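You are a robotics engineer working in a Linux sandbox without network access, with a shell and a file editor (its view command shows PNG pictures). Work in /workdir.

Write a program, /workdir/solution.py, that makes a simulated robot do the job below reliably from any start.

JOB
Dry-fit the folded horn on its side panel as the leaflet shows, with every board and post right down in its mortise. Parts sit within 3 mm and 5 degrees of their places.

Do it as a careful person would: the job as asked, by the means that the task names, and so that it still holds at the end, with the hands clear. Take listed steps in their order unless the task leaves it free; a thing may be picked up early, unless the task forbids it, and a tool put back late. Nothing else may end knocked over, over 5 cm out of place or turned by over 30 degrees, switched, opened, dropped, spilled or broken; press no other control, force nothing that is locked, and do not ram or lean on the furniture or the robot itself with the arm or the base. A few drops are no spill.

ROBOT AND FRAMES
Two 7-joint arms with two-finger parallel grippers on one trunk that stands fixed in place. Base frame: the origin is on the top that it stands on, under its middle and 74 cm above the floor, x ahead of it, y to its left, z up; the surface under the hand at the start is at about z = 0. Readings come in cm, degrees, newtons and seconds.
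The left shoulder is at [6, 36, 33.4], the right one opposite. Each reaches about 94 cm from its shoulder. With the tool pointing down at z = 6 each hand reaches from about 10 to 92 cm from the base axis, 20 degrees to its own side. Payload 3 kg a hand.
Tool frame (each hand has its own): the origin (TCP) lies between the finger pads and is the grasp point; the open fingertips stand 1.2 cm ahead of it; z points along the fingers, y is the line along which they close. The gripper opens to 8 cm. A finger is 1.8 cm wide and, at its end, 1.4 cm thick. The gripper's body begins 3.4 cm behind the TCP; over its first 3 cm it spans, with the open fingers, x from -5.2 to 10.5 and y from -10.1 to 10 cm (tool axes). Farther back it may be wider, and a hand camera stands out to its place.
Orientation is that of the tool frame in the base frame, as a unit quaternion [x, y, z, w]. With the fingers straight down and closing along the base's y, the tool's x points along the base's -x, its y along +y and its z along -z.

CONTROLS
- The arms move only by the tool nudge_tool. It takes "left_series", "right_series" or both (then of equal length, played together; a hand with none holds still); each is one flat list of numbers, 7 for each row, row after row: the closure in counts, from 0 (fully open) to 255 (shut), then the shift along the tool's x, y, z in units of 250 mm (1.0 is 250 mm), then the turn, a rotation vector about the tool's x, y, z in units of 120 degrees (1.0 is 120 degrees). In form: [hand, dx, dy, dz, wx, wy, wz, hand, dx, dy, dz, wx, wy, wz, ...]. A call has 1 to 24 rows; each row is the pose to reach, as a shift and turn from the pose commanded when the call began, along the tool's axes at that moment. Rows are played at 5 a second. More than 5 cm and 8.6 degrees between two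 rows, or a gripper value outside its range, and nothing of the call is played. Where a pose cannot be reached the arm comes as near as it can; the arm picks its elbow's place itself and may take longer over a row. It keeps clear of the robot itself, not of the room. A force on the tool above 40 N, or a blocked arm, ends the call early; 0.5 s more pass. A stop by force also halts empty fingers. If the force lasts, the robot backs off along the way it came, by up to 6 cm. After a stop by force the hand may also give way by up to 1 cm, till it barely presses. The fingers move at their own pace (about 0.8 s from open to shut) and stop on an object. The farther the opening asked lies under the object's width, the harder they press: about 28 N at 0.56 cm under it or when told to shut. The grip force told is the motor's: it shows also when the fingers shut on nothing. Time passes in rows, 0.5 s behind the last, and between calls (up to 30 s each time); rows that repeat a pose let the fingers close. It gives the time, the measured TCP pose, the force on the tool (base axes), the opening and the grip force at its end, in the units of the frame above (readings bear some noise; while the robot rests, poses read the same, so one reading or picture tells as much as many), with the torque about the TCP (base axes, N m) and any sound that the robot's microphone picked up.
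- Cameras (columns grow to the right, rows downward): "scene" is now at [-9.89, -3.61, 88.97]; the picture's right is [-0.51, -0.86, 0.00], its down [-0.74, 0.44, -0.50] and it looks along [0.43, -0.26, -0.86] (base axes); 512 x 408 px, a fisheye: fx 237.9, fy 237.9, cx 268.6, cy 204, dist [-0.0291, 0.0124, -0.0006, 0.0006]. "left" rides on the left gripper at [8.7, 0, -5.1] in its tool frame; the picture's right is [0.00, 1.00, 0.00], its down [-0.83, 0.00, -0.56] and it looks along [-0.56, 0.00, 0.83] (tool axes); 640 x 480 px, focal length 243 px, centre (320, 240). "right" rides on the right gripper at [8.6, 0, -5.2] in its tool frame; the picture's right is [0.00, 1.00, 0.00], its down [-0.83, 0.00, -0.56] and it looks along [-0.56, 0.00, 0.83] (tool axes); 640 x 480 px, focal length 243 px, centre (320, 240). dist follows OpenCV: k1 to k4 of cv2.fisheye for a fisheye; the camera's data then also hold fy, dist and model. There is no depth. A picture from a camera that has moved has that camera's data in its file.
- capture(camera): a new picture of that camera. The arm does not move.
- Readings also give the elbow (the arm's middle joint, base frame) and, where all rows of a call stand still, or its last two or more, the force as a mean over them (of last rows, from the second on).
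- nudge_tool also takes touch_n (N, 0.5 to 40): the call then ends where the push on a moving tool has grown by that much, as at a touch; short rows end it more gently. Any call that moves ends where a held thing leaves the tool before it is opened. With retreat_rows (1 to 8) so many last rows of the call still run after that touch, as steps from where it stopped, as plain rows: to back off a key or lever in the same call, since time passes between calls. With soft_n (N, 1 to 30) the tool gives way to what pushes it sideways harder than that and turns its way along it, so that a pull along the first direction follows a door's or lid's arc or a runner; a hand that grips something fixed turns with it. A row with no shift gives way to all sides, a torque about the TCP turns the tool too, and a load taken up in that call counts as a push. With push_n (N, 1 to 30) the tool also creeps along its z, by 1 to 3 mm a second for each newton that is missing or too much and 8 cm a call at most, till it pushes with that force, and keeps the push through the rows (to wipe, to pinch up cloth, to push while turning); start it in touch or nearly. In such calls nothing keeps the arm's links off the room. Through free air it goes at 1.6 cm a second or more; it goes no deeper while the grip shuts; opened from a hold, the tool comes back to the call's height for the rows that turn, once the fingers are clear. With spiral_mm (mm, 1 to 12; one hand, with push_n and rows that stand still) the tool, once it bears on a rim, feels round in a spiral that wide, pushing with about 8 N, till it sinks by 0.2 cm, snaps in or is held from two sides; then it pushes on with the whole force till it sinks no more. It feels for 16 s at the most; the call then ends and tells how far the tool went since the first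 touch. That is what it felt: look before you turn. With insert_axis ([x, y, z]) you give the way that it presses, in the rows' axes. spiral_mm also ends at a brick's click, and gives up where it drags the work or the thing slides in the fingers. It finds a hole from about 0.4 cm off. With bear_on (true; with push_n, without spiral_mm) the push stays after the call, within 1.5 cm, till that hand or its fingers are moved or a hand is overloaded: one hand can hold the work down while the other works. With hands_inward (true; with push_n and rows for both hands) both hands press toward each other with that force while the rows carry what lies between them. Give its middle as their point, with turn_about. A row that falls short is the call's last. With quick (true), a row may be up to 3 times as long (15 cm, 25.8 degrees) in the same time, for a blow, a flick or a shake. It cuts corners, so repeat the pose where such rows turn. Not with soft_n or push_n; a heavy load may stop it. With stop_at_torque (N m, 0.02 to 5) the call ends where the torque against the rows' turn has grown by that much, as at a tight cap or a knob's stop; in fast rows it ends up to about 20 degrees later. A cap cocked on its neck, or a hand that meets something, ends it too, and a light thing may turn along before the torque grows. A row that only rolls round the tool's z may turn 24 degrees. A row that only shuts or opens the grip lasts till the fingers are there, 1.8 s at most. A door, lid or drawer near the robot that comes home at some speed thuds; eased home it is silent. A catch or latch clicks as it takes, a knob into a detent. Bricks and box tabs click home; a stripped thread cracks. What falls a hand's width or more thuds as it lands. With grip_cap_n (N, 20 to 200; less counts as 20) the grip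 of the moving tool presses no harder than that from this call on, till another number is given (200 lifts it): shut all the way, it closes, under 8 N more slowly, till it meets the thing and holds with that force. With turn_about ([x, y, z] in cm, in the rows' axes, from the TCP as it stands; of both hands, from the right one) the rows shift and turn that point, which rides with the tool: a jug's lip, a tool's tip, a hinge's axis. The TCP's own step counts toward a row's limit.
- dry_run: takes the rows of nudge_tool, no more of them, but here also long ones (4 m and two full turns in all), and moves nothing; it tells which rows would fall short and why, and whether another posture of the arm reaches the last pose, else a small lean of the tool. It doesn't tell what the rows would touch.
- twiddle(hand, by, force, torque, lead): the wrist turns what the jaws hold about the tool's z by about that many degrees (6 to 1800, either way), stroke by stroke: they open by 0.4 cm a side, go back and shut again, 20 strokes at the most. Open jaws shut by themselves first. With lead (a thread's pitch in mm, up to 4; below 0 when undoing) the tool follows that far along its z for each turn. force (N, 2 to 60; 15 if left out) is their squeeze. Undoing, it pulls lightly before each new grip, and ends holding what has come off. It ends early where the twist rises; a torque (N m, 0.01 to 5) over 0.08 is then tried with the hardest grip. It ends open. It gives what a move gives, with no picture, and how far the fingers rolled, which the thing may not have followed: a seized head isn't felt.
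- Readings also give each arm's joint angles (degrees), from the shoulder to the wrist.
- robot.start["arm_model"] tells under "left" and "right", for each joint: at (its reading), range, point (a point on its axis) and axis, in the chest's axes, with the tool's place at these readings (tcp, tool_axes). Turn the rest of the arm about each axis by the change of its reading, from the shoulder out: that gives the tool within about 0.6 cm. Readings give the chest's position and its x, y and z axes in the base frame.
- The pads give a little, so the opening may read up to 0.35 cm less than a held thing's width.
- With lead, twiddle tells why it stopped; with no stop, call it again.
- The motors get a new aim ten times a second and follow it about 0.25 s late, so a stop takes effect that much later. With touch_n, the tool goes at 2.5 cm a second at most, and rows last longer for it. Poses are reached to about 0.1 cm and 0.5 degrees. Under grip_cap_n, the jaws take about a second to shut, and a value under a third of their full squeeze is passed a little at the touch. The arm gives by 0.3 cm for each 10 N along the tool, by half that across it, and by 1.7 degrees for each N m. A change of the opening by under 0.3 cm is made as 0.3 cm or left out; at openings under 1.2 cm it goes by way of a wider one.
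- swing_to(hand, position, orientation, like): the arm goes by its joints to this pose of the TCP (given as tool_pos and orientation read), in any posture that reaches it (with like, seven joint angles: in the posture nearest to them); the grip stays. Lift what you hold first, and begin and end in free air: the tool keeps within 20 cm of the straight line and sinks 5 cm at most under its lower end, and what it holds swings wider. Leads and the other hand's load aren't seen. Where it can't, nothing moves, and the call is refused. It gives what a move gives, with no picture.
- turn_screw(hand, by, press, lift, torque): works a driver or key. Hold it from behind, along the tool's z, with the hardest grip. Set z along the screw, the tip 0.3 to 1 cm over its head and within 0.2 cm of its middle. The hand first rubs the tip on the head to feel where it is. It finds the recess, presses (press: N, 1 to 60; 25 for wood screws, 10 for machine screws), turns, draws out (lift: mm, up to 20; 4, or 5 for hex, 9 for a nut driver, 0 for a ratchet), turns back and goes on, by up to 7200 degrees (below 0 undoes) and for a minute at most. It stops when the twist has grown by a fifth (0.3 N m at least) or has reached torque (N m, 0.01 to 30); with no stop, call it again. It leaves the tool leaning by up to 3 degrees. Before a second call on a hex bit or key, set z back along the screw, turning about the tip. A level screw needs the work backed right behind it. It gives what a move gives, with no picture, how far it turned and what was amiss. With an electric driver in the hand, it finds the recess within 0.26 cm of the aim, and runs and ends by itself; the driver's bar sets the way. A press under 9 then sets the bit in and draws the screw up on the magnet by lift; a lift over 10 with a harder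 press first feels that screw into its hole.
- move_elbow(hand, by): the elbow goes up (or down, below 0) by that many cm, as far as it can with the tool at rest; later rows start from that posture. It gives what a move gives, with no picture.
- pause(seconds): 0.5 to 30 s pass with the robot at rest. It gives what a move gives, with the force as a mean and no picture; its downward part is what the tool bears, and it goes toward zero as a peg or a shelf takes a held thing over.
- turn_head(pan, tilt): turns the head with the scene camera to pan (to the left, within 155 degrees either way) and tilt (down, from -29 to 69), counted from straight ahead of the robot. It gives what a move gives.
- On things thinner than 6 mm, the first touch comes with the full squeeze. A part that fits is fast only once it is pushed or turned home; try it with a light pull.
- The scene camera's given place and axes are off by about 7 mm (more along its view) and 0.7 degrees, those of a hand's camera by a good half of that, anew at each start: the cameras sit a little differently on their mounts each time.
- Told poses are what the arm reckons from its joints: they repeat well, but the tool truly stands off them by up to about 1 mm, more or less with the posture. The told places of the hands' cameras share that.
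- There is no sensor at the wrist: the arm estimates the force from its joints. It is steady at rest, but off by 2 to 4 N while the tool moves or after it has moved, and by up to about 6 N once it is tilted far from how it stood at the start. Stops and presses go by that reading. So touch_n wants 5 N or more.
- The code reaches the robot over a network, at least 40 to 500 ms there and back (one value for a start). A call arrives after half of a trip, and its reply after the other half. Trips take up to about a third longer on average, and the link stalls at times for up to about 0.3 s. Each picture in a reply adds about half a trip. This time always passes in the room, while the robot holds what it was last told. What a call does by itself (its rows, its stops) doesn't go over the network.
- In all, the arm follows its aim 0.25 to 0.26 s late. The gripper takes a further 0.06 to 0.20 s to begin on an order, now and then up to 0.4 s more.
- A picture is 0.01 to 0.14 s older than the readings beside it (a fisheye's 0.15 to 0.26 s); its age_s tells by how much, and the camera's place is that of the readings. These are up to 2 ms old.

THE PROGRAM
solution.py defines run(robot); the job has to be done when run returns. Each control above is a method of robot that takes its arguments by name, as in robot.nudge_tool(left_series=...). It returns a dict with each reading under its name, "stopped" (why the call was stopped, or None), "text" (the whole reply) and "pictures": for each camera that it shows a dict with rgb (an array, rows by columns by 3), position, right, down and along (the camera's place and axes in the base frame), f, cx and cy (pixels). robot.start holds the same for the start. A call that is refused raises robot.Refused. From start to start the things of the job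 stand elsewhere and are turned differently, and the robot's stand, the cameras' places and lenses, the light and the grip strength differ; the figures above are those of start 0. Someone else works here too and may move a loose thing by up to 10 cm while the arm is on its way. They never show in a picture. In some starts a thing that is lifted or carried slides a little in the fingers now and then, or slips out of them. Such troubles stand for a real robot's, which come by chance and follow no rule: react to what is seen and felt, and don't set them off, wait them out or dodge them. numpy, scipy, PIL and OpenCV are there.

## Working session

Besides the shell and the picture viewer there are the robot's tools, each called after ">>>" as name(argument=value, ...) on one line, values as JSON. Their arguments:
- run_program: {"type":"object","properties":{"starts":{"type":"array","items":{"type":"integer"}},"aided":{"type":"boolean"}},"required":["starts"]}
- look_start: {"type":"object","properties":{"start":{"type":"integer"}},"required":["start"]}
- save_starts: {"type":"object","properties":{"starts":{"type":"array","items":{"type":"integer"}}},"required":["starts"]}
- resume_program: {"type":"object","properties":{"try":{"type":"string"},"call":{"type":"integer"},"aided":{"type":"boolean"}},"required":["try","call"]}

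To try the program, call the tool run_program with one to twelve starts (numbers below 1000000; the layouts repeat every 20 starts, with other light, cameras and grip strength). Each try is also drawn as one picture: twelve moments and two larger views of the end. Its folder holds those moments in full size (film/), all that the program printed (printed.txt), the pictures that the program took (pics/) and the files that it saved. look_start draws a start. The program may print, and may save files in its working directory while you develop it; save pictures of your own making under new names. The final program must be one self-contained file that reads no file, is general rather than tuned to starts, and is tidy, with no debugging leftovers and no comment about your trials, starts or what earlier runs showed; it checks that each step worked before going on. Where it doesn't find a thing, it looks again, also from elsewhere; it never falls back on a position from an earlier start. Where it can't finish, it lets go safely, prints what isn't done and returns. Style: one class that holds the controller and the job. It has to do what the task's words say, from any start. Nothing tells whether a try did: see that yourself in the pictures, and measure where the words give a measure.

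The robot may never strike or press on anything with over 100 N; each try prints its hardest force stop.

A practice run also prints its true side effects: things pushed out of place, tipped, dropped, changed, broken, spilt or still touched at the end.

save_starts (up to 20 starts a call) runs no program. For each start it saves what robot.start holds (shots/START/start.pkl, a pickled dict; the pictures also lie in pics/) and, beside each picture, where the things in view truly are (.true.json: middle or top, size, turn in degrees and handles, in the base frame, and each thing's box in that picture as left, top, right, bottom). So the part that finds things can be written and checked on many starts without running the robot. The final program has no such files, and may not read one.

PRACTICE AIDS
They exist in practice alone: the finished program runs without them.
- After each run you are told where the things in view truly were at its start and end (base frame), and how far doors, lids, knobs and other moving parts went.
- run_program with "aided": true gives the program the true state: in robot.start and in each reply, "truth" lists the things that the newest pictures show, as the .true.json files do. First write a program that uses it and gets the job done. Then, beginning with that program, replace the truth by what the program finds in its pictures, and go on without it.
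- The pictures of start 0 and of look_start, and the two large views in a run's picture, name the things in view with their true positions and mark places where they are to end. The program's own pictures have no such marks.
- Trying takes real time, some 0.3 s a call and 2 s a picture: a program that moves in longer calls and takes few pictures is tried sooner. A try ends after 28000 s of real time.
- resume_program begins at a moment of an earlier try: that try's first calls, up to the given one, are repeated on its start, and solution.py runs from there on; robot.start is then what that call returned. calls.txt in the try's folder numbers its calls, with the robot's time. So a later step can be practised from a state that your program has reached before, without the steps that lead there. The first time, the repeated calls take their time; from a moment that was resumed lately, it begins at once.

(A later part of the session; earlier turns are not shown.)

```bash
cd /workdir/dev; sed -n 850,1280p sol.py
```

```text
    def missing(self):
        return Counter(name for name, _ in STEPS) - Counter(part.name for part in self.parts)

    def look_around(self, hand, x, y, stations):
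        self.engage(hand)
        self.opening[hand] = FULL_OPENING
        poses = [self.viewpoint(hand, x + forward, y + aside, z, 0, tilt) for forward, aside, z, tilt in stations]
        return [self.prepare(self.look(hand)) for pose in poses if pose is not None and self.travel(hand, pose)]

    def take_stock(self, stations, x):
        """Find where every part is now: first where it was, then anywhere over the racks and the panel."""
        first, second = sorted(HANDS, key=self.parked.get)
        areas = [self.look_around(hand, x, np.sign(self.arms[hand].shoulder[1]) * y, stations)
                 for hand, y in ((first, 29), (first, 0), (second, 29))]
        self.find_parts([views for views in areas if len(views) > 1])

    @staticmethod
    def nearest_views(part, areas, count=4):
        middle = (part.pose @ MIDDLE)[:2, 3]
        return sorted(itertools.chain(*areas), key=lambda view: norm(view.eye[:2, 3] - middle))[:count]

    def find_parts(self, areas):
        """Keep the parts that the views show unmoved, and search the views for the others."""
        guesses, stayed = [], []
        for part in self.parts:
            views = self.nearest_views(part, areas)
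            pose, share = self.locate(part, views, (0.2, 0.2, 0.15, 0.7, 0.5, 1.5))
            moved = numbers(inv(part.pose) @ pose @ frame(z=HEIGHT))[:4] - (0, 0, HEIGHT, 0)
            self.note("check", part.name, moved, share)
            if share > 0.5 and not part.stray and (np.abs(moved) < (0.45, 0.4, 0.3, 3)).all():
                stayed.append(part)
            else:
                guesses.append((2.0, part.name, pose))
                if part.name != "post" and lean(part.pose) < 4.5:
                    guesses += self.tipped_guesses(views, part)
                self.last_feet[part.name] = part.pose[:2, 3]
        self.parts = stayed
        for views in areas if self.missing() else ():
            guesses += self.guesses(views)
        guesses = [Part(name, pose) for _, name, pose in sorted(guesses, key=lambda guess: -guess[0])]
        shares = {}
        for enough in (0.78, 0.78, 0.7, 0.62, 0.52):
            guesses = [guess for guess in guesses if guess.name in self.missing() and self.has_room(guess)]
            shares = {guess: share for guess, share in shares.items() if guess in guesses and share > 0.3}
            fresh = []
            for guess in guesses:
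                rivals = [other for other in fresh if other.name == guess.name]
                if (guess not in shares and len(rivals) < 2 + 2 * self.missing()[guess.name]
                        and all(norm(((guess.pose - other.pose) @ MIDDLE)[:3, 3]) > 0.5 for other in rivals)):
                    fresh.append(guess)
            for guess in fresh + list(shares):
                guess.pose, shares[guess] = self.locate(guess, self.nearest_views(guess, areas), (0.5, 0.5, 0.5, 3, 1.5, 4), (4, 3, 2))
            for guess in sorted(shares, key=shares.get, reverse=True):
                if shares[guess] > enough and guess.name in self.missing() and self.has_room(guess):
                    self.note("found", guess.name, numbers(guess.pose @ MIDDLE), shares[guess])
                    guess.doubtful = shares[guess] < 0.72
                    self.parts.append(self.settle(guess, self.nearest_views(guess, areas, 8)))
            guesses = [guess for guess in guesses if shares.get(guess, 1.0) > 0.3 and guess not in self.parts]

    def settle(self, part, views):
        """Turn a found part's frame the right way up, and tell whether it stands in its mortise, stands in a rack or has strayed.

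        A part that has toppled points away from where its foot last was.
        """
        away = (part.pose @ MIDDLE)[:2, 3] - self.last_feet.get(part.name, 0.0)
        if (part.pose[2, 2] if lean(part.pose) < 60 else away @ part.pose[:2, 2]) < 0:
            part.pose = turned(part.pose, 0, 0, 0, 0, 0, 180)
        if part.name == "post":
            x, y, z = part.pose[:3, 2]
            bearing, angle = np.degrees([np.arctan2(x, -y), np.arctan2(np.hypot(x, y), z)])
            part.pose = frame(*(part.pose @ MIDDLE)[:3, 3], bearing, 0, angle) @ inv(MIDDLE)
        if part.pose[2, 1] < 0:
            part.pose = turned(part.pose, 0, 0, 0, 180)
        if part.name == "baffle":
            self.find_opening(part, views)
        if lean(part.pose) < 4.5:
            x, y, z, yaw = numbers(part.pose @ frame(z=HEIGHT))[:4]
            part.pose = frame(x, y, z - HEIGHT, yaw * (part.name != "post"))
            for step, flip in itertools.product(self.open_steps(), self.flips(part)):
                seat = self.seat_pose(step) @ frame(yaw=flip)
                *shift, turn = np.abs(numbers(inv(seat) @ part.pose)[:4])
                if STEPS[step][0] == part.name and np.less(shift, (0.45, 0.45, 0.3)).all() and (turn < 3 or part.name == "post"):
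                    part.pose, part.seat, part.stray = seat, step, False
                    break
            if abs(y) > PANEL_SIZE[1] / 2 + 5 and self.ground(part.pose[:3, 3]) > part.pose[2, 3] + 0.27:
                part.pose, part.stray = at_height(part.pose, RACK_FLOOR), False
                if all(norm((slot.pose - part.pose)[:2, 3]) > 3 or slot.name != part.name for slot in self.slots):
                    self.slots.append(Part(part.name, part.pose))
        return part

    def inspect(self, part, hand, turn):
        """A standing part's pose and a view of it from above; it is looked at again from elsewhere if that shows too little."""
        for tilts, aside in (((25, 20, 15, 10, 0), 0.0), ((15, 25, 0), 3.0), ((15, 25, 0), -3.0)):
            tools = (aloft(self.panel[hand] @ part.pose @ frame(0, aside, 9) @ self.grasp_pose(turn, offset, tilt))
                     for offset in (0, 2, -2, 4, -4) for tilt in tilts)
            tool = next((tool for tool in tools if self.reachable(hand, tool)), None)
            if tool is not None and self.travel(hand, tool):
                view = self.look(hand)
                pose, share = self.locate(part, [view], (0.3, 0.3, 0.05, 1.0))
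                self.note("inspect", part.name, hand, numbers(inv(part.pose) @ pose), share)
                if share > (0.4 if part.name == "post" else 0.5):
                    return pose, view
        raise Astray

    def upset(self, part, view):
        """Whether a standing part that this view should show well is gone from its place."""
        eye = inv(part.pose) @ view.eye
        edges = self.part_edges(part.name, eye[:3, 3], self.neighbours(part, part.pose))
        return self.in_sight(view, eye, edges[:, :3]).sum() > 60 and self.locate(part, [view], (0.2, 0.2, 0.05, 0.7))[1] < 0.43

    def find_opening(self, part, views):
        """See at which end of the baffle the rim of its opening shows, if one of the views tells."""
        ring, clearest = self.circle(0, 0, 0, BAFFLE_HOLE[1], 32)[:, :3], 0.22
        for view in views:
            sight = (inv(part.pose @ MIDDLE) @ view.eye)[:3, 3]
            rims = np.array([apply(part.pose @ frame(end * BAFFLE_HOLE[0], np.sign(sight[1]) * THICKNESS / 2, HEIGHT / 2, roll=90), ring)
                             for end in (1, -1)])
            shown = ~self.out_of_sight(view, rims, part)
            if abs(sight[1]) > 0.4 * norm(sight) and shown.sum(1).min() >= 9:
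                ahead, behind = (self.support(view, rims, np.roll(rims, -1, 1)) * shown).sum(1) / shown.sum(1)
                self.note("opening", shown.sum(1), ahead, behind)
                if max(ahead, behind) > 0.42 and abs(ahead - behind) > clearest:
                    part.opening, clearest = int(np.sign(ahead - behind)), abs(ahead - behind)

    def face_baffle(self, part):
        """Look at the standing baffle's faces till its opening has been seen."""
        hand = min(HANDS, key=lambda hand: self.polar(hand, (self.panel[hand] @ part.pose)[:3, 3])[0])
        x, y, _, yaw = numbers(part.pose)[:4]
        inward = np.sign(-part.pose[:2, 1] @ (x, y))
        for side, (turn, distance, z) in itertools.product((inward, -inward), ((90, 5, 17), (60, 5, 17), (120, 5, 17), (30, 7, 18), (150, 7, 18))):
            pose = None if part.opening else self.viewpoint(hand, *apply(part.pose, (0, side * distance, 0))[:2], z, yaw - side * turn, 0)
            if pose is not None:
                self.engage(hand)
                self.opening[hand] = FULL_OPENING
                if self.travel(hand, pose):
                    self.find_opening(part, [self.prepare(self.look(hand))])

    def in_hand(self, part, hand, view, expected, spread, last=(0, 0), drops=()):
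        """How a carried part has shifted and swung from where it is expected in the tool's frame, and the share of its edges found.

        last is the drop and the swing seen before, and drops are others to try.
        """
        others = self.neighbours(part, inv(self.panel[hand]) @ view.tool @ expected)

        def cameras(p):
            return [inv(view.tool @ self.slid(expected, *p)) @ view.camera]

        def match(drop):
            camera = cameras((0, 0, drop, 0, last[1]))[0]
            edges = self.part_edges(part.name, camera[:3, 3])
            points, pixels, _, found = self.trace(view, camera, edges[edges[:, 2] > HEIGHT - TENON - 0.1], 4)
            misses = norm(pixels - self.project(view, camera, points), axis=1)
            return (found * np.exp(-misses / 3)).sum() / max(len(points), 25)

        fits = [self.fit([view], cameras, lambda eye: self.part_edges(part.name, eye, others), spread, (5, 3, 2),
                         np.array([0, 0, drop, 0, last[1]])) for drop in [last[0]] + sorted(drops, key=match)[-3:]]
        change, share = max(fits, key=lambda fit: fit[1] + 0.08 * (abs(fit[0][2] - last[0]) < 0.3) - (fit[0][2] > 0.4))
        self.note("in hand", change, share)
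        return change, share

    @staticmethod
    def slid(pose, *change):
        """A part's pose in the tool after a change about the fingers: y is their closing line and z the part's height."""
        pinch = frame(*numbers(inv(pose) @ DOWN)[:4])
        return pose @ pinch @ frame(*change) @ inv(pinch)

    # ---------------------------------------------------------------- planning

    @staticmethod
    def grasp_pose(turn, offset=0.0, tilt=0.0, depth=0.0):
        """The tool in a part's frame: `offset` from the middle toward the camera's side, which `tilt` raises."""
        return frame(z=HEIGHT - depth, yaw=turn) @ frame(-offset, pitch=tilt) @ DOWN

    @staticmethod
    def grips(name):
        """The turns and the offsets with which a part can be gripped by its top."""
        if name == "post":
            return range(0, 360, 30), [0]
        return (0, 180), [offset for offset in np.arange(-4, 4.1, 0.5) if abs(offset) <= LENGTHS[name] / 2 - SHOULDER + 0.25]

    @staticmethod
    @functools.cache
    def bulk(name, trim=0.0):
        """Points spread through a part, up to `trim` from its ends, its top and its foot."""
        half = max(LENGTHS[name] / 2 - trim, 0.3)
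        return np.array(list(itertools.product(np.linspace(-half, half, 2 + int(half / 0.45)), (-0.3, 0.3),
                                               np.linspace(trim, HEIGHT - trim, 9))))

    @staticmethod
    def girth(name):
        return 2 * POST_RADIUS if name == "post" else THICKNESS

    @staticmethod
    def ground(points):
        """The height of the bench, or of what is fixed to it, under each point (panel frame)."""
        return np.max([np.where((np.abs(points[..., :2] - middle) < half).all(-1), top, -PANEL_SIZE[2])
                       for middle, half, top in PLATFORMS], 0)

    def touches(self, points, part, margin):
        """Whether any of the points (panel frame) comes within the margin of a part."""
        local = apply(inv(part.pose), points)
        if part.name == "post":
            local[:, 0], local[:, 1] = norm(local[:, :2], axis=1) * 0.72, 0
        return any(((local > low) & (local < high)).all(1).any() for low, high in self.solids(part.name, margin))

    def hits(self, points, margin, but):
        return any(self.touches(points, part, margin) for part in self.parts if part is not but)

    def free_above(self, part, pose):
        """Whether the part can be lifted straight up from this pose, or lowered into it."""
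        points, margin = apply(pose, self.bulk(part.name, 0.45)), 0.2 if lean(pose) > 50 else -0.03
        return not self.hits(np.vstack([points + (0, 0, lift) for lift in np.arange(0.6, 10, 1.1)]), margin, part)

    @staticmethod
    def fingers(opening):
        return FINGERS + np.sign(FINGERS) * (0, opening / 2, 0)

    def gripper_fits(self, part, tool, opening, short=0.0):
        """Whether the gripper at this pose (panel frame) keeps off everything else; its fingers may stop `short` of their depth."""
        body, fingers = apply(tool, BODY), apply(tool @ frame(z=-short), self.fingers(opening))
        body = body[body[:, 2] < max(apply(other.pose, self.bulk(other.name))[:, 2].max() for other in self.parts) + 1]
        return not (self.hits(fingers, 0.06, part) or self.hits(body, 0.3, part)
                    or (fingers[:, 2] < self.ground(fingers)).any() or (body[:, 2] < self.ground(body) + 0.8).any())

    def room_to_open(self, part, pose, grasp):
        """The widest opening with which the gripper takes or leaves a part at this pose without touching anything."""
        if self.touches(apply(part.pose @ grasp, UNDERSIDE), part, 0.3):
            return None
        openings = (self.girth(part.name) + 2 * gap for gap in FINGER_GAPS)
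        return next((opening for opening in openings if self.gripper_fits(part, pose @ grasp, opening)), None)

    def can_carry(self, hand, start, goal, load):
        """Whether the arm gets from start to goal with a load (points in the tool's frame), clear of both arms and the wall."""
        path = self.route(hand, aloft(start), aloft(goal), load)
        swept = np.vstack([apply(pose, load) for pose in path])
        return (all(norm(swept[:, :2] - arm.shoulder, axis=1).min() > 12 for arm in self.arms.values())
                and self.intrusion(apply(inv(self.panel[hand]), swept)) < 1 and all(self.reachable(hand, pose) for pose in path[::4]))

    def plans(self, part, source, target, hands=HANDS, allowed=lambda grasp: True):
        """Ways to carry a part from source to target (panel frame), the most comfortable first."""
        name, ends = part.name, (source, target)
        if not all(self.free_above(part, pose) for pose in ends):
            return
        turns, offsets = self.grips(name)
        flips = turns if name == "post" or self.in_rack(target) else self.flips(part)

        @functools.cache
        def strain(hand, end, turn, offset, tilt):
            tool = self.panel[hand] @ ends[end] @ self.grasp_pose(turn, offset, tilt)
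            radius = self.polar(hand, tool[:3, 3])[0]
            if not 27.5 - 0.25 * tilt < radius < 81:
                return np.inf
            sight = np.linspace((inv(self.panel[hand]) @ tool @ self.mount[hand])[:3, 3] - (0, 0, 2.7), ends[end][:3, 3] + (0, 0, TENON), 30)
            blind = name == "post" and self.hits(sight, 0.5, part)
            return abs(self.wrist_roll(hand, tool)) / 150 + max(0, radius - 72) / 4 + 3 * blind

        @functools.cache
        def within_reach(hand, end, *how):
            tool = self.panel[hand] @ ends[end] @ self.grasp_pose(*how, 2.2)
            return self.reachable(hand, tool) and self.reachable(hand, aloft(tool))

        @functools.cache
        def opening(end, *how):
            grasp = self.grasp_pose(*how)
            return (end or allowed(grasp)) and self.room_to_open(part, ends[end], grasp)

        options = []
        for hand, turn, flip, offset, tilt in itertools.product(hands, turns, flips, offsets, (0, 10, 15, 20, 25)):
            ways = (0, turn, offset, tilt), (1, (turn + flip) % 360, offset, tilt)
            swing = abs((numbers(inv(source) @ target)[3] + flip + 180) % 360 - 180)
            cost = (sum(strain(hand, *way) for way in ways) + tilt / 6 + abs(offset) * (0.4 + LENGTHS[name] / 25)
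                    + swing / 60 + 0.5 * self.parked[hand])
            if cost < np.inf:
                options += [(cost + 4 * (GRIP_DEPTHS[0] - depth), hand, flip, depth, ways) for depth in GRIP_DEPTHS]
        for cost, hand, flip, depth, ways in sorted(options):
            if not all(within_reach(hand, *way) and opening(*way, depth) for way in ways):
                continue
            grasp, seat = self.grasp_pose(*ways[0][1:], depth), target @ frame(yaw=flip)
            if self.can_carry(hand, *(self.panel[hand] @ pose @ grasp for pose in (source, seat)), apply(inv(grasp), self.corners(name))):
                yield SimpleNamespace(hand=hand, grasp=grasp, turn=ways[0][1], depth=depth, seat=seat, cost=cost,
                                      openings=[opening(*way, depth) for way in ways],
                                      how=(ways[0][1], flip, *ways[0][2:], depth))

    @staticmethod
    def corners(name):
        half = max(LENGTHS[name] / 2, POST_RADIUS)
        return np.array([(x, 0, z) for x in np.linspace(-half, half, 5) for z in (0, HEIGHT)])

    @staticmethod
    def seat_pose(step):
        x, y, turn = STEPS[step][1]
        return frame(x, y, -TENON, turn)

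    @staticmethod
    def in_rack(pose):
        return pose[2, 3] < (RACK_FLOOR - TENON) / 2

    @staticmethod
    def flips(part):
        """The turns with which a part may go into its mortise."""
        return {1: (0,), -1: (180,), 0: ()}[part.opening] if part.name == "baffle" else (0, 180)

    def open_steps(self):
        return [step for step in range(len(STEPS)) if all(part.seat != step for part in self.parts)]

    def slots_for(self, name):
        """The racks' slots that are large enough for a part, the snuggest first."""
        return [slot.pose for slot in sorted(self.slots, key=lambda slot: LENGTHS[slot.name])
                if (slot.name == "post") == (name == "post") and LENGTHS[slot.name] >= LENGTHS[name]]

    def itinerary(self, step):
        """The part to take from a rack for this step and the moves that get it to its mortise, or None."""
        name, target = STEPS[step][0], self.seat_pose(step)
        waiting = [part for part in self.parts if part.name == name and part.seat is None and not part.stray]
        twins = [self.seat_pose(other) for other in self.open_steps() if other != step and STEPS[other][0] == name]
        choices = []
        for part in waiting:
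            plan = next(self.plans(part, part.pose, target), None)
            if plan:
                rest = [next(self.plans(twin, twin.pose, seat), None)
                        for twin, seat in zip([twin for twin in waiting if twin is not part], twins)]
                choices.append((plan.cost + sum(other.cost if other else 20 for other in rest), part, [plan]))
        for part, slot in itertools.product([] if choices else waiting, self.slots_for(name)):
            for first in itertools.islice(self.plans(part, part.pose, slot), 4):
                second = next(self.plans(part, first.seat, target), None)
                if second:
                    choices.append((first.cost + second.cost, part, [first, second]))
        return min(choices, key=lambda choice: choice[0])[1:] if choices else None

    # ---------------------------------------------------------------- handling

    def close_in(self, part, plan):
        """Slide the fingers over a part's top and shut them; tell whether they have it."""
        hand, pose = plan.hand, self.panel[plan.hand] @ part.pose
        tool, up = pose @ plan.grasp, pose[:3, 2]
        if (self.hover(hand, [raised(tool, plan.depth + back, up) for back in (7, 4, 2)])
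                and self.move(hand, [raised(tool, plan.depth, up)], step=0.5, touch_n=10)):
            self.grip(hand, plan.openings[0])
            if self.move(hand, [tool], step=0.5, touch_n=12):
                self.grip(hand, 0.0)
                if self.holds(hand, self.girth(part.name)):
                    return True
        self.withdraw(hand, plan.openings[0], up)
        return False

    def take_up(self, part, plan):
        """Note how the part sits in the shut fingers; for one from a rack, the rack's floor tells more than the picture."""
        hand, view = plan.hand, self.look(plan.hand)
        felt = inv(plan.grasp) if part.stray else inv(view.tool) @ self.panel[hand] @ part.pose
        spread, trust = ((0.1, 0.2, 0.4, 1.0, 2.0), (0, 1, 1, 1, 1)) if part.stray else ((0.05, 0.1, 0.1, 0.5, 0.3), (0, 1, 0, 1, 0))
        change, _ = self.in_hand(part, hand, view, felt, spread)
        felt, seen = self.slid(felt, *change * trust * (1, 1, 1, part.name != "post", 1)), self.slid(felt, *change)
        self.load = SimpleNamespace(part=part, hand=hand, felt=felt, seen=seen, pose=felt, drop=0.0, swing=0.0)

    def take(self, part, plan):
        """Grip a standing part."""
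        self.engage(plan.hand)
        self.opening[plan.hand] = self.girth(part.name) + 2 * FINGER_GAPS[0]
        part.pose = at_height(self.inspect(part, plan.hand, plan.turn)[0], part.pose[2, 3])
        if not self.close_in(part, plan):
            raise Astray
        self.take_up(part, plan)

    def held_pose(self):
        return inv(self.panel[self.load.hand]) @ self.tool(self.load.hand) @ self.load.pose

    def check_load(self):
        """See that the part is still in the fingers, and follow it where it has slid or swung."""
        load = self.load
        part, held = load.part, self.held_pose()
        if self.width(load.hand) < self.girth(part.name) / 2:
            part.pose, self.load = held, None
            raise Astray
        view = load.view = self.look(load.hand)
        (_, _, drop, _, swing), share = self.in_hand(part, load.hand, view, load.seen, (0.04, 0.03, 2.0, 0.2, 3.0),
                                                     (load.drop, load.swing), np.arange(-3.6, 0.1, 0.15))
        if part.name == "post" and self.out_of_sight(view, apply(held, [(0, 0, 1)]), part).any():
            swing = load.swing
        if share > 0.25:
            load.drop, load.swing = drop * (max(abs(drop), -load.drop) > 0.15), swing * (abs(swing) > 1.2)
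            load.pose = self.slid(load.felt, 0, 0, load.drop, 0, load.swing)
        return swing * np.sign(load.pose[1, 1])

    def sight_mortise(self, seat):
        """Where the hand has to take its load to meet this mortise, by the panel's edges in the last picture."""
        view, part, held, spot = self.load.view, self.load.part, inv(self.held_pose()), frame(*seat[:2, 3])

        def bare_edges(eye):
            edges = self.panel_edges(eye)
            points = edges[:, :3] + (0, 0, 0.1)
            covered = self.blocked(apply(held, eye), apply(held, points), self.solids(part.name, 0.3))
            return edges[~covered & ~self.out_of_sight(view, points, part)]

        def shift(p):
            return spot @ frame(*p) @ inv(spot)

        change, share = self.fit([view], lambda p: [inv(shift(p)) @ view.eye], bare_edges, (0.15, 0.15, 0.03, 0.1), (3, 2))
        self.note("mortise", change, share)
        return frame(*change[:2]) @ seat if share > 0.6 and not self.in_rack(seat) else seat

    def side_step(self, part, seat):
        """A shift that keeps the part off its neighbours on the way down to its seat."""
        points = apply(seat, self.bulk(part.name, 0.15))
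        shifts = (0, 0, 0), (-0.7, 0, 0), (0.7, 0, 0), (0, 0.7, 0), (0, -0.7, 0)
        return next((shift for shift in shifts if not self.hits(points + shift, 0.55, part)), shifts[0])

    def fly(self, goal, foot):
        """Lift the held part over everything else, carry it to the goal and lower it till its foot is near the panel."""
        load = self.load
        hand, outline = load.hand, apply(load.pose, self.corners(load.part.name))
        if not self.move(hand, [raised(self.aim[hand], 4.5)], step=0.6, rest=0):
            return False
        height = self.panel[hand][2, 3] + HEIGHT - TENON + SLIDE_ROOM + goal[2, 3] - foot
        over_start, over_goal = at_height(self.aim[hand], max(height, self.aim[hand][2, 3])), at_height(goal, height)
        rows = (self.rows(self.aim[hand], [over_start], 4.8) + [over_start]
                + self.rows(over_start, self.route(hand, over_start, over_goal, outline), 4.8, 8.3) + [over_goal]
                + self.rows(over_goal, [raised(goal, TENON + SLIDE_ROOM - 0.4)], 4.8))
        return self.cruise(hand, rows + rows[-1:])

    def bring(self, seat):
        """Take the held part to its seat, till its foot is just above the rim; returns the seat as it was seen from there."""
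        load = self.load
        hand, panel = load.hand, self.panel[load.hand]
        aside = frame(*panel[:3, :3] @ self.side_step(load.part, seat))
        for _ in range(3):
            arrived = self.fly(aside @ panel @ seat @ inv(load.pose), (panel @ seat)[2, 3])
            self.check_load()
            if arrived:
                break
        else:
```

```bash
cd /workdir/dev; sed -n 1280,1750p sol.py
```

```text
        else:
            raise Unfinished(f"the way of the {load.part.name} is blocked")
        seat = self.sight_mortise(seat)
        for _ in range(3):
            tool = panel @ seat @ inv(load.pose)
            arrived = self.move(hand, [raised(aside @ tool, TENON + 0.9), raised(tool, TENON + 0.4)], step=0.5, touch_n=12)
            self.check_load()
            if arrived:
                break
        return seat

    def insert(self, seat):
        """Feel the tenon into its slot and press it home; returns how high its foot came to stand, or None.

        After a miss it is tried away from a close neighbour first, else the way that the part's swing points to.
        """
        load = self.load
        hand, in_rack, away = load.hand, self.in_rack(seat), np.sign(round(seat[:3, 0] @ self.side_step(load.part, seat), 1))
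        seat, roomy, way = self.panel[hand] @ seat, in_rack and load.part.name != "post", 1
        for along, across in sorted(TRIALS, key=lambda trial: roomy and trial[0] != 0 and trial[1] == 0):
            tool = seat @ frame(way * along, across) @ inv(load.pose)
            self.hover(hand, [raised(tool, TENON + 0.3)], step=0.3, rest=2)
            self.move(hand, [raised(tool, TENON + 0.15)])
            self.move(hand, [raised(tool, -0.45)], step=0.15, rest=3, touch_n=22)
            pitch = self.check_load()
            height = (inv(seat) @ self.tool(hand) @ load.pose)[2, 3]
            self.note("insert", way * along, across, numbers(inv(seat) @ self.tool(hand) @ load.pose), self.reading[hand + "_wrist_force"])
            if height < (0.4 if in_rack else 0.22):
                return height
            if (along, across) == TRIALS[0]:
                way = away or np.sign(pitch) or 1
            self.move(hand, [raised(self.tool(hand), TENON + 0.5)], step=0.3)
            self.check_load()
            if abs(load.swing) > 5 and not in_rack and not load.part.stray:
                break
        return None

    def withdraw(self, hand, opening, way=(0, 0, 1)):
        """Open the fingers where they are and draw them clear."""
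        self.move(hand, [self.tool(hand)])
        self.grip(hand, opening)
        if self.load and self.load.hand == hand:
            self.load = None
        self.move(hand, [raised(self.aim[hand], 4.5, way)], step=0.6, rest=0)
        self.move(hand, [aloft(raised(self.aim[hand], 3, way))], rest=0)

    def put(self, plan):
        """Set the held part into the plan's slot or mortise and see that it and its neighbours stand; if it won't go in, put it back."""
        part, hand = self.load.part, plan.hand
        self.note("plan", part.name, hand, plan.how)
        height = self.insert(self.bring(plan.seat))
        if height is None and (part.stray or self.insert(self.bring(part.pose)) is None):
            self.move(hand, [raised(self.aim[hand], -2 * TENON)], step=0.15, touch_n=10)
        self.withdraw(hand, plan.openings[1 if height is not None or part.stray else 0])
        if height is None:
            raise Astray
        in_rack = self.in_rack(plan.seat)
        part.pose, part.stray = raised(plan.seat, min(height, 0.0) * in_rack), False
        part.seat = None if in_rack else self.open_steps()[0]
        pose, view = self.inspect(part, hand, plan.turn)
        beside = [other for other in self.parts if other is not part and not other.stray and norm((other.pose - pose)[:2, 3]) < 16]
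        if np.abs(numbers(inv(part.pose) @ pose)[:3]).max() > 0.45 or any(self.upset(other, view) for other in beside):
            raise Astray

    # ---------------------------------------------------------------- strays

    def untried(self, part, how):
        """Whether this way of handling a part has not yet been tried often enough where it lies."""
        return sum(how == other and norm((pose - part.pose)[:3] @ MIDDLE[:, 3]) < 0.8 for other, pose in self.tried) < self.patience

    def targets(self, part):
        """Where a stray part can go: its mortise if its turn has come, or a rack."""
        step = self.open_steps()[0]
        return [self.seat_pose(step)] * (STEPS[step][0] == part.name) + self.slots_for(part.name)

    def carry(self, part, plan):
        self.take(part, plan)
        self.put(plan)

    def carries(self, part):
        """Ways to carry off a stray part that can be gripped by its top as it stands."""
        if lean(part.pose) < 50 and (part.name == "post" or part.pose[2, 1] < 0.08):
            for target in self.targets(part):
                for plan in itertools.islice(self.plans(part, part.pose, target), 12):
                    how = "take", plan.hand, plan.turn, round(plan.grasp[0, 3] / 2)
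                    if self.untried(part, how):
                        yield how, functools.partial(self.carry, part, plan)

    def pinches(self, part, pose):
        """Ways to pinch a part that lies at this pose by its edges, and to hold it up for the other hand."""
        name, spots = part.name, []
        tips = 0.1 - self.girth(name) / 2
        if name == "post":
            spots = [(frame(0, 0, 1.9, roll) @ frame(y=tips, roll=-90) @ frame(z=0.9 * np.sin(np.radians(abs(roll))), yaw=90), 2 * POST_RADIUS, 180)
                     for roll in (0, 20, -20)]
        else:
            spots = [(frame(end * (LENGTHS[name] / 2 - 0.85), tips, HEIGHT / 2, roll=-90), HEIGHT - 2 * TENON, turn)
                     for end in (1, -1) for turn in (0, 180)]
            if LENGTHS[name] < FULL_OPENING:
                spots.append((frame(0, tips, 1.9, roll=-90) @ frame(yaw=90), LENGTHS[name], 180))
        if not self.free_above(part, pose):
            return
        hands = sorted(HANDS, key=lambda hand: self.polar(hand, (self.panel[hand] @ pose)[:3, 3])[0])
        for flip, tilt, (spot, width, turn) in itertools.product((0, 180), (0, 12, -12, 24, -24), spots):
            lying, opening = turned(pose, 0, 0, 0, 0, flip), min(FULL_OPENING, width + 1.0)
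            grasp = spot @ frame(pitch=tilt) @ frame(z=1.2 + 0.9 * np.tan(np.radians(abs(tilt))), yaw=turn) @ DOWN
            for hand in hands if self.gripper_fits(part, lying @ grasp, opening, 0.35) else ():
                tool = self.panel[hand] @ lying @ grasp
                for x, y in itertools.product((16, 11, 21), (10, 0)) if self.reachable(hand, tool) and self.reachable(hand, aloft(tool)) else ():
                    air = frame(self.panel[hand][0, 3] + x, y, HAND_OVER_HEIGHT, 180 * (hand == "right"), 0, 45) @ inv(MIDDLE)
                    if self.reachable(hand, air @ grasp) and self.can_carry(hand, tool, air @ grasp, apply(inv(grasp), self.corners(name))):
                        yield SimpleNamespace(hand=hand, lying=lying, grasp=grasp, width=width, opening=opening,
                                              air=inv(self.panel[hand]) @ air, end=part.opening * (-1 if flip else 1))

    def handover(self, part, pose, pinch, hold):
        """A way for the other hand to take a part that is held up at this pose by this grasp, and to set it down; or None."""
        hand, giver = self.other(pinch.hand), KDTree(apply(hold, np.vstack([BODY, self.fingers(pinch.width)])))

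        def apart(grasp):
            taker = apply(grasp, np.vstack([BODY[::3], self.fingers(self.girth(part.name) + 2)]))
            return giver.query(taker, distance_upper_bound=1.9)[0].min() > 1.9

        def allowed(grasp):
            return apart(grasp) and self.reachable(hand, self.panel[hand] @ pose @ raised(grasp, 10))

        turns, offsets = self.grips(part.name)
        if not any(apart(self.grasp_pose(turn, offset, 0, GRIP_DEPTHS[-1])) for turn in turns for offset in (offsets[0], offsets[-1])):
            return None
        plans = (next(self.plans(part, pose, target, [hand], allowed), None) for target in self.targets(part))
        return next(filter(None, plans), None)

    def passes(self, part, pose=None):
        """Ways to pinch a lying part up with one hand and pass it to the other, which sets it down upright."""
        pose = part.pose if pose is None else pose
        for pinch in self.pinches(part, pose) if lean(pose) > 50 else ():
            how = "pinch", pinch.hand, *np.round((pinch.lying @ pinch.grasp)[:2, 3] / 3), *np.round((pinch.lying @ pinch.grasp)[:2, 0])
            known, part.opening = part.opening, pinch.end
            feasible = self.untried(part, how) and self.handover(part, pinch.air, pinch, pinch.grasp)
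            part.opening = known
            if feasible:
                yield how, functools.partial(self.pass_on, part, pinch)

    def pass_on(self, part, pinch):
        """Pinch a part up, take it with the other hand and set it down; if that hand can't take it, it is laid down again."""
        self.pinch_up(part, pinch)
        plan = self.handover(part, part.pose, pinch, inv(self.load.pose))
        plan = plan and self.sight_pinched(plan) and self.handover(part, part.pose, pinch, inv(self.load.pose))
        if not (plan and self.take_over(part, pinch, plan)):
            self.park(self.other(pinch.hand))
            self.lay_down(part, pinch)
            raise Astray
        self.put(plan)

    def pinch_up(self, part, pinch):
        hand = pinch.hand
        self.note("pinch", part.name, hand, numbers(pinch.lying @ pinch.grasp @ DOWN))
        self.engage(hand)
        self.opening[hand], part.pose, part.opening = FULL_OPENING, pinch.lying, pinch.end
        x, y, z = (part.pose @ pinch.grasp)[:3, 3]
        yaw = numbers(part.pose @ pinch.grasp @ DOWN)[3]
        poses = [self.viewpoint(hand, *apply(frame(x, y, yaw=yaw), (0, aside, 0))[:2], max(z + 10, 13), yaw, 10) for aside in (4, -4, 0)]
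        views = [self.look(hand) for pose in poses if pose is not None and self.travel(hand, pose)]
        spread = (0.3, 0.01, 0.3, 0, 0, 1) if part.name == "post" else (0.3, 0.3, 0.3, 1.5, 1.5, 2)
        pose, share = self.locate(part, views, spread) if views else (part.pose, 0)
        self.note("near", numbers(inv(part.pose) @ pose), share)
        if share < 0.45:
            raise Astray
        part.pose = pinch.lying = pose
        tool, up = self.panel[hand] @ pose @ pinch.grasp, (self.panel[hand] @ pose)[:3, 1]
        self.opening[hand] = pinch.opening
        above = raised(tool, self.girth(part.name) + 0.7, up)
        self.travel(hand, at_height(above, self.aim[hand][2, 3]))
        if self.hover(hand, [above], step=0.5, rest=2, touch_n=10):
            self.move(hand, [raised(tool, self.girth(part.name) + 0.3, up)])
            self.move(hand, [raised(tool, -0.35, up)], step=0.2, rest=2, touch_n=8)
        short = (self.tool(hand) - tool)[:3, 3] @ up
        if short < 0.45:
            self.move(hand, [self.tool(hand)])
            self.grip(hand, 0.0)
        self.note("pinched", short, self.width(hand))
        if short >= 0.45 or not self.holds(hand, pinch.width):
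            self.withdraw(hand, pinch.opening)
            raise Astray
        along = (inv(self.tool(hand)) @ self.panel[hand] @ pose @ pinch.grasp)[0, 3]
        held = frame(along, 0, max(short, 0)) @ inv(pinch.grasp)
        self.load = SimpleNamespace(part=part, hand=hand, pose=held)
        self.move(hand, [raised(self.aim[hand], 8)], step=0.6)
        if self.holds(hand, pinch.width):
            self.swing_over(self.panel[hand] @ pinch.air @ inv(held))
        part.pose = self.held_pose()
        if not self.holds(hand, pinch.width):
            self.load = None
            raise Astray

    def swing_over(self, goal):
        """Carry the pinched part high enough for its far end to sag."""
        load = self.load
        self.travel(load.hand, goal, CARRY_HEIGHT + LENGTHS[load.part.name] / 2, apply(load.pose, self.corners(load.part.name)), 3.0)

    def sight_pinched(self, plan):
        """Bring the other hand over the pinched part and see how far it sags about the pads; tell whether it was seen."""
        load, hand = self.load, plan.hand
        name, giver = load.part.name, self.held_pose() @ inv(load.pose)
        self.opening[hand], self.parked[hand] = self.girth(name) + 2, False
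        self.travel(hand, self.panel[hand] @ load.part.pose @ raised(plan.grasp, 10))
        view, steps = self.look(hand), int(LENGTHS[name] ** 2 / 45)

        def shifted(p):
            return frame(*p[:3], 0, p[3]) @ load.pose

        fits = [self.fit([view], lambda p: [inv(giver @ shifted(p)) @ view.eye], functools.partial(self.part_edges, name),
                         (0.15, 0.15, 0.15, 1 + steps), (8, 5, 3, 2), np.array([0, 0, 0, 3.0 * step]), 1.2) for step in range(-steps, steps + 1)]
        change, share = max(fits, key=lambda fit: fit[1] - 0.002 * abs(fit[0][3]))
        self.note("in air", change, share)
        load.pose = shifted(change)
        load.part.pose = self.held_pose()
        return share > 0.3

    def take_over(self, part, pinch, plan):
        """Grip the part that the other hand holds up, and take that hand away; tell whether that worked."""
        hand, giver = plan.hand, pinch.hand
        plan.openings[0] = self.opening[hand]
        if not (self.travel(hand, self.panel[hand] @ part.pose @ raised(plan.grasp, 10)) and self.close_in(part, plan)):
            return False
        self.withdraw(giver, pinch.opening, -self.tool(giver)[:3, 2])
        self.move(giver, [raised(self.aim[giver], 12, (0, np.sign(self.arms[giver].shoulder[1]), 0))])
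        self.park(giver)
        self.take_up(part, plan)
        return True

    def lay_down(self, part, pinch):
        hand = pinch.hand
        tool = self.panel[hand] @ pinch.lying @ pinch.grasp
        self.swing_over(raised(tool, 8 + LENGTHS[part.name] / 2))
        self.move(hand, [raised(tool, 1.5)], step=0.5, touch_n=10)
        self.move(hand, [tool], step=0.2, touch_n=8)
        self.withdraw(hand, pinch.opening)

    def tippings(self, part):
        """Ways to straddle the top of a leaning board and tip it up about its foot."""
        x, y, z, yaw, pitch, roll = numbers(part.pose)
        if part.name == "post" or not 4.5 < roll < 50:
            return
        opening = (THICKNESS + 1.2 * np.sin(np.radians(roll))) / np.cos(np.radians(roll)) + 0.9
        upright, reach = frame(x, y, z - THICKNESS / 2 * np.sin(np.radians(roll)), yaw, pitch), LENGTHS[part.name] / 2 - 0.5
        for offset, turn in itertools.product(sorted(np.linspace(-reach, reach, 15), key=abs), (0, 180)):
            grasp, how = self.grasp_pose(turn, offset, 0, TENON * (abs(offset) > reach - 1.5)), ("tip", round(abs(offset) / 3))
            point = grasp[:3, 3] - (0, 0, 0.5)
            tools = [frame(*apply(frame(x, y, z, yaw, pitch, roll * share), point) - apply(upright, point)) @ upright @ grasp
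                     for share in (1, 0.67, 0.33)] + [upright @ grasp]
            if self.untried(part, how) and all(self.gripper_fits(part, tool, opening) for tool in tools):
                for hand in sorted(HANDS, key=self.parked.get):
                    if all(self.reachable(hand, self.panel[hand] @ tool) for tool in (tools[0], tools[-1], raised(tools[0], 10))):
                        yield how, functools.partial(self.tip_up, hand, [self.panel[hand] @ tool for tool in tools], opening)

    def tip_up(self, hand, tools, opening):
        self.engage(hand)
        self.opening[hand] = opening
        if (self.travel(hand, raised(tools[0], 3), CARRY_HEIGHT) and self.move(hand, tools[:1], step=0.4, touch_n=10)
                and self.move(hand, tools[1:] + [raised(tools[-1], -0.5)], step=0.25, rest=3, touch_n=12)):
            self.grip(hand, 0.0)
            self.move(hand, [raised(tools[-1], -0.75)], step=0.1, rest=2, touch_n=8)
        self.withdraw(hand, opening)

    def drags(self, part):
        """Ways to draw a lying board with the fingertips to where it can be pinched."""
        if part.name == "post" or lean(part.pose) < 50 or not self.free_above(part, part.pose):
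            return
        middle, bulk = part.pose @ MIDDLE, self.bulk(part.name, 0.45)
        points, yaw = apply(part.pose, bulk), numbers(middle)[3]
        rim = points[np.isin(bulk[:, 2], (0.45, HEIGHT - 0.45))]

        def flat(shift):
            height = self.ground(points + shift).max() + THICKNESS / 2
            return frame(*(middle[:3, 3] + shift)[:2], height, yaw, 0, 90) @ inv(MIDDLE)

        for distance, bearing in itertools.product((2, 4, 6, 8, 11, 14, 18), range(0, 360, 45)):
            way = frame(yaw=bearing)[:3, 0]
            steps, lead = [way * step for step in range(1, distance + 1)], rim[(rim - middle[:3, 3]) @ way > 0]
            hows = [("drag", bearing, trailing) for trailing in (True, False) if self.untried(part, ("drag", bearing, trailing))]
            if (hows and not any(self.hits(points + step + (0, 0, 0.5), 0.1, part) or self.intrusion(points + step) > max(1, self.intrusion(points))
                                 or (self.ground(lead + step) > np.maximum(lead[:, 2] + 0.3, self.ground(lead))).any() for step in steps)
                    and all(next(self.passes(part, flat(way * (distance + miss))), None) for miss in (0.4, -0.6))):
                for how in hows:
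                    for hand, tool in self.presses(part, (part.pose, flat(steps[-1] / 2), flat(steps[-1])), way * how[2]):
                        yield how, functools.partial(self.drag, hand, tool, self.panel[hand][:3, :3] @ steps[-1])

    def presses(self, part, poses, way):
        """Hands and poses whose fingertips can follow a lying board through these poses.

        They bear on its middle or, if a way is given, as far behind as it is backed, so that its front edge doesn't catch.
        """
        middle, reach = part.pose @ MIDDLE, LENGTHS[part.name] / 2 - SHOULDER
        spots = np.array([(x, THICKNESS / 2, z) for x in np.linspace(-reach, reach, 5) for z in np.arange(-3.2, 3.3, 0.4)])
        floors = self.ground(apply(middle, spots) - 0.3 * way)
        costs = norm(spots, axis=1) + 1.5 * spots @ middle[:3, :3].T @ way + 20 * way.any() * (floors < floors.max() - 0.35)
        for spot, tilt, turn in itertools.product(spots[costs.argsort()[:30]], (0, 15), range(0, 360, 45)):
            tools = [frame(*apply(pose @ MIDDLE, spot), turn, tilt) @ frame(z=1.5) @ DOWN for pose in poses]
            for hand in sorted(HANDS, key=self.parked.get) if all(self.gripper_fits(part, tool, 0.0) for tool in tools) else ():
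                if all(self.reachable(hand, self.panel[hand] @ tool) for tool in tools + [raised(tools[0], 15)]):
                    yield hand, self.panel[hand] @ tools[0]

    def drag(self, hand, start, shift):
        self.engage(hand)
        self.opening[hand] = 0.0
        if self.travel(hand, raised(start, 9), CARRY_HEIGHT) and self.move(hand, [raised(start, 1.0)], step=0.5, rest=2, touch_n=10):
            for _ in range(2):
                self.move(hand, [raised(start, -2.5)], step=0.16, touch_n=7)
            self.move(hand, [raised(self.tool(hand), -0.3)])
            self.move(hand, [frame(*shift) @ self.aim[hand]], step=1.2)
        self.withdraw(hand, 0.0)

    def removals(self, part):
        """Ways to lift a lying post by its shoulders, out of a tight spot, and to lay it where it can be passed on."""
        if part.name != "post" or lean(part.pose) < 50 or not self.free_above(part, part.pose):
            return
        spots = sorted(itertools.product((-17, -5, 3), range(-32, 33, 4)), key=lambda spot: norm(spot - (part.pose @ MIDDLE)[:2, 3]))
        places = [frame(*spot, self.ground(np.array(spot)) + POST_RADIUS, 90, 0, 90) @ inv(MIDDLE) for spot in spots]

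        @functools.cache
        def open_place(index):
            rolled = [places[index] @ frame(aside) for aside in (-1.5, 1.5)]
            points = np.vstack([apply(pose, self.bulk("post")) for pose in rolled])
            return np.ptp(self.ground(points)) == 0 and all(next(self.passes(part, pose), None) for pose in rolled)

        for aside, roll, turn, hand in itertools.product((0, 0.35, -0.35), (0, 15, -15, 30, -30), (0, 180), HANDS):
            grasp = frame(yaw=roll) @ frame(aside, PIN_RADIUS, HEIGHT / 2, roll=-90) @ frame(z=1.2, yaw=turn) @ DOWN
            how = "remove", hand, aside
            tool, load = self.panel[hand] @ part.pose @ grasp, apply(inv(grasp), self.corners("post"))
            if self.untried(part, how) and self.gripper_fits(part, part.pose @ grasp, FULL_OPENING) and self.reachable(hand, tool):
                for index, flip in itertools.product(range(len(places)), (0, 180)):
                    place = turned(places[index], 0, 0, 0, 0, flip)
                    goal = self.panel[hand] @ place @ grasp
                    if (self.gripper_fits(part, place @ grasp, FULL_OPENING) and self.reachable(hand, goal)
                            and open_place(index) and self.can_carry(hand, tool, goal, load)):
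                        pinch = SimpleNamespace(hand=hand, lying=part.pose, grasp=grasp, width=HEIGHT - 2 * TENON,
                                                opening=FULL_OPENING, air=raised(place, 12), end=0)
                        yield how, functools.partial(self.remove, part, pinch, place)

    def remove(self, part, pinch, place):
        self.pinch_up(part, pinch)
        part.pose = pinch.lying = place
        self.lay_down(part, pinch)

    def remedy(self, strays):
        """The least tried thing that brings one of the strays nearer to its place: the part, a name for it and the deed."""
        remedies = self.carries, self.passes, self.tippings, self.drags, self.removals
        for self.patience, ways, part in itertools.product((1, 2, 3), remedies, strays):
            for how, deed in ways(part):
                return part, how, deed
        return None

    def clearing(self, strays, standing, slots_for):
        """The moves of the first few of these parts to slots, after which a stray can be handled; none if they don't help."""
        places, moves, helps = [(part.pose, part.seat) for part in standing], [], False
        for part in standing:
            plan = next((plan for slot in slots_for(part) for plan in self.plans(part, part.pose, slot)), None)
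            if plan:
                moves.append((part, plan))
                part.pose, part.seat = plan.seat, None
                helps = bool(self.remedy(strays))
            if helps or part.seat is not None:
                break
        for part, place in zip(standing, places):
            part.pose, part.seat = place
        return moves * helps

    def make_room(self, strays):
        """Move standing parts that keep the hands from a stray: those beside it in the racks, the last fitted ones, or both."""
        around = KDTree(np.vstack([apply(stray.pose, self.corners(stray.name))[:, :2] for stray in strays]))

        def distance(part, pose):
            return around.query(apply(pose, self.corners(part.name))[:, :2])[0].min()

        def far_slots(part):
            return [slot for slot in sorted(self.slots_for(part.name), key=lambda slot: -min(distance(part, slot), 9))
                    if part.seat is not None or distance(part, slot) > distance(part, part.pose) + 3]

        racked = [part for part in self.parts if part.seat is None and not part.stray and distance(part, part.pose) < 9]
        racked.sort(key=lambda part: distance(part, part.pose))
        seated = sorted((part for part in self.parts if part.seat is not None), key=lambda part: -part.seat)
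        moves = (self.clearing(strays, racked, far_slots) or self.clearing(strays, seated, lambda part: self.slots_for(part.name))
                 or self.clearing(strays, racked + seated, far_slots))
        for part, plan in moves:
            self.note("MAKE ROOM", part.name)
            self.carry(part, plan)
        return bool(moves)

    # ---------------------------------------------------------------- the job

    def do_step(self):
        """Take the next step's part from its rack to its mortise, if there is a way."""
        step = self.open_steps()[0]
        for part in self.parts:
            if part.name == STEPS[step][0] == "baffle" and not part.stray:
                self.face_baffle(part)
        part, plans = self.itinerary(step) or (None, [])
        for plan in plans:
            self.carry(part, plan)
        return bool(plans)

    def tidy(self):
        """Do one thing that brings a stray part nearer to its place, if there is one."""
        strays = sorted((part for part in self.parts if part.stray), key=lambda part: (part.doubtful, -(part.pose @ MIDDLE)[2, 3]))
        remedy = self.remedy(strays)
        if not remedy:
            return bool(strays) and self.make_room(strays)
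        part, how, deed = remedy
        self.note("REMEDY", part.name, how)
        self.tried.append((how, part.pose))
        deed()
        return True

    def survey(self, stations=STATIONS, x=0.0):
        """Take stock, with a second look if a part has gone out of sight or seems to stand only a little off."""
        known = len(self.parts)
        self.take_stock(stations[0], x)
        if len(self.parts) < known or any(part.stray and lean(part.pose) < 4.5 for part in self.parts):
            self.take_stock(stations[1], x)

    def assemble(self):
        """Go through the steps, and take stock after each mishap and at the end."""
        further_looks = [(STATIONS[::-1], 0.0), (STATIONS, -8.0), (STATIONS, 8.0), (STATIONS[::-1], 0.0)]
        self.survey()
        for _ in range(MOST_MOVES):
            if not self.open_steps():
                return
            try:
                if self.tidy():
                    self.survey()
                elif not (self.missing() and further_looks) and self.do_step():
                    if not self.open_steps():
                        self.survey()
                elif further_looks:
                    self.survey(*further_looks.pop(0))
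                else:
                    break
            except Astray:
                self.note("ASTRAY")
                for hand in HANDS:
                    if not self.parked[hand]:
                        self.move(hand, [aloft(self.aim[hand])], step=1.0, touch_n=12)
                self.survey()
        raise Unfinished("no way was found to go on" + "".join(f", the {name} is not in sight" for name in self.missing()))

    def let_go(self):
        """Set down whatever is still held, and take both hands away."""
        if self.load:
            hand = self.load.hand
            self.move(hand, [at_height(self.aim[hand], 2.0)], step=0.5, touch_n=8)
            self.withdraw(hand, min(FULL_OPENING, self.width(hand) + 2 * FINGER_GAPS[-1]))
        for hand in HANDS:
            self.park(hand)

    def run(self):
        try:
            rough = self.find_panel()
            for hand in sorted(HANDS, key=self.parked.get):
                self.calibrate(hand, rough)
            self.assemble()
            print("All boards and posts are down in their mortises.")
        except (Unfinished, self.robot.Refused) as trouble:
            print(f"Stopped: {trouble}. Not fitted: {', '.join(STEPS[step][0] for step in self.open_steps())}.")
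        self.let_go()


def run(robot):
    HornFitter(robot).run()
```

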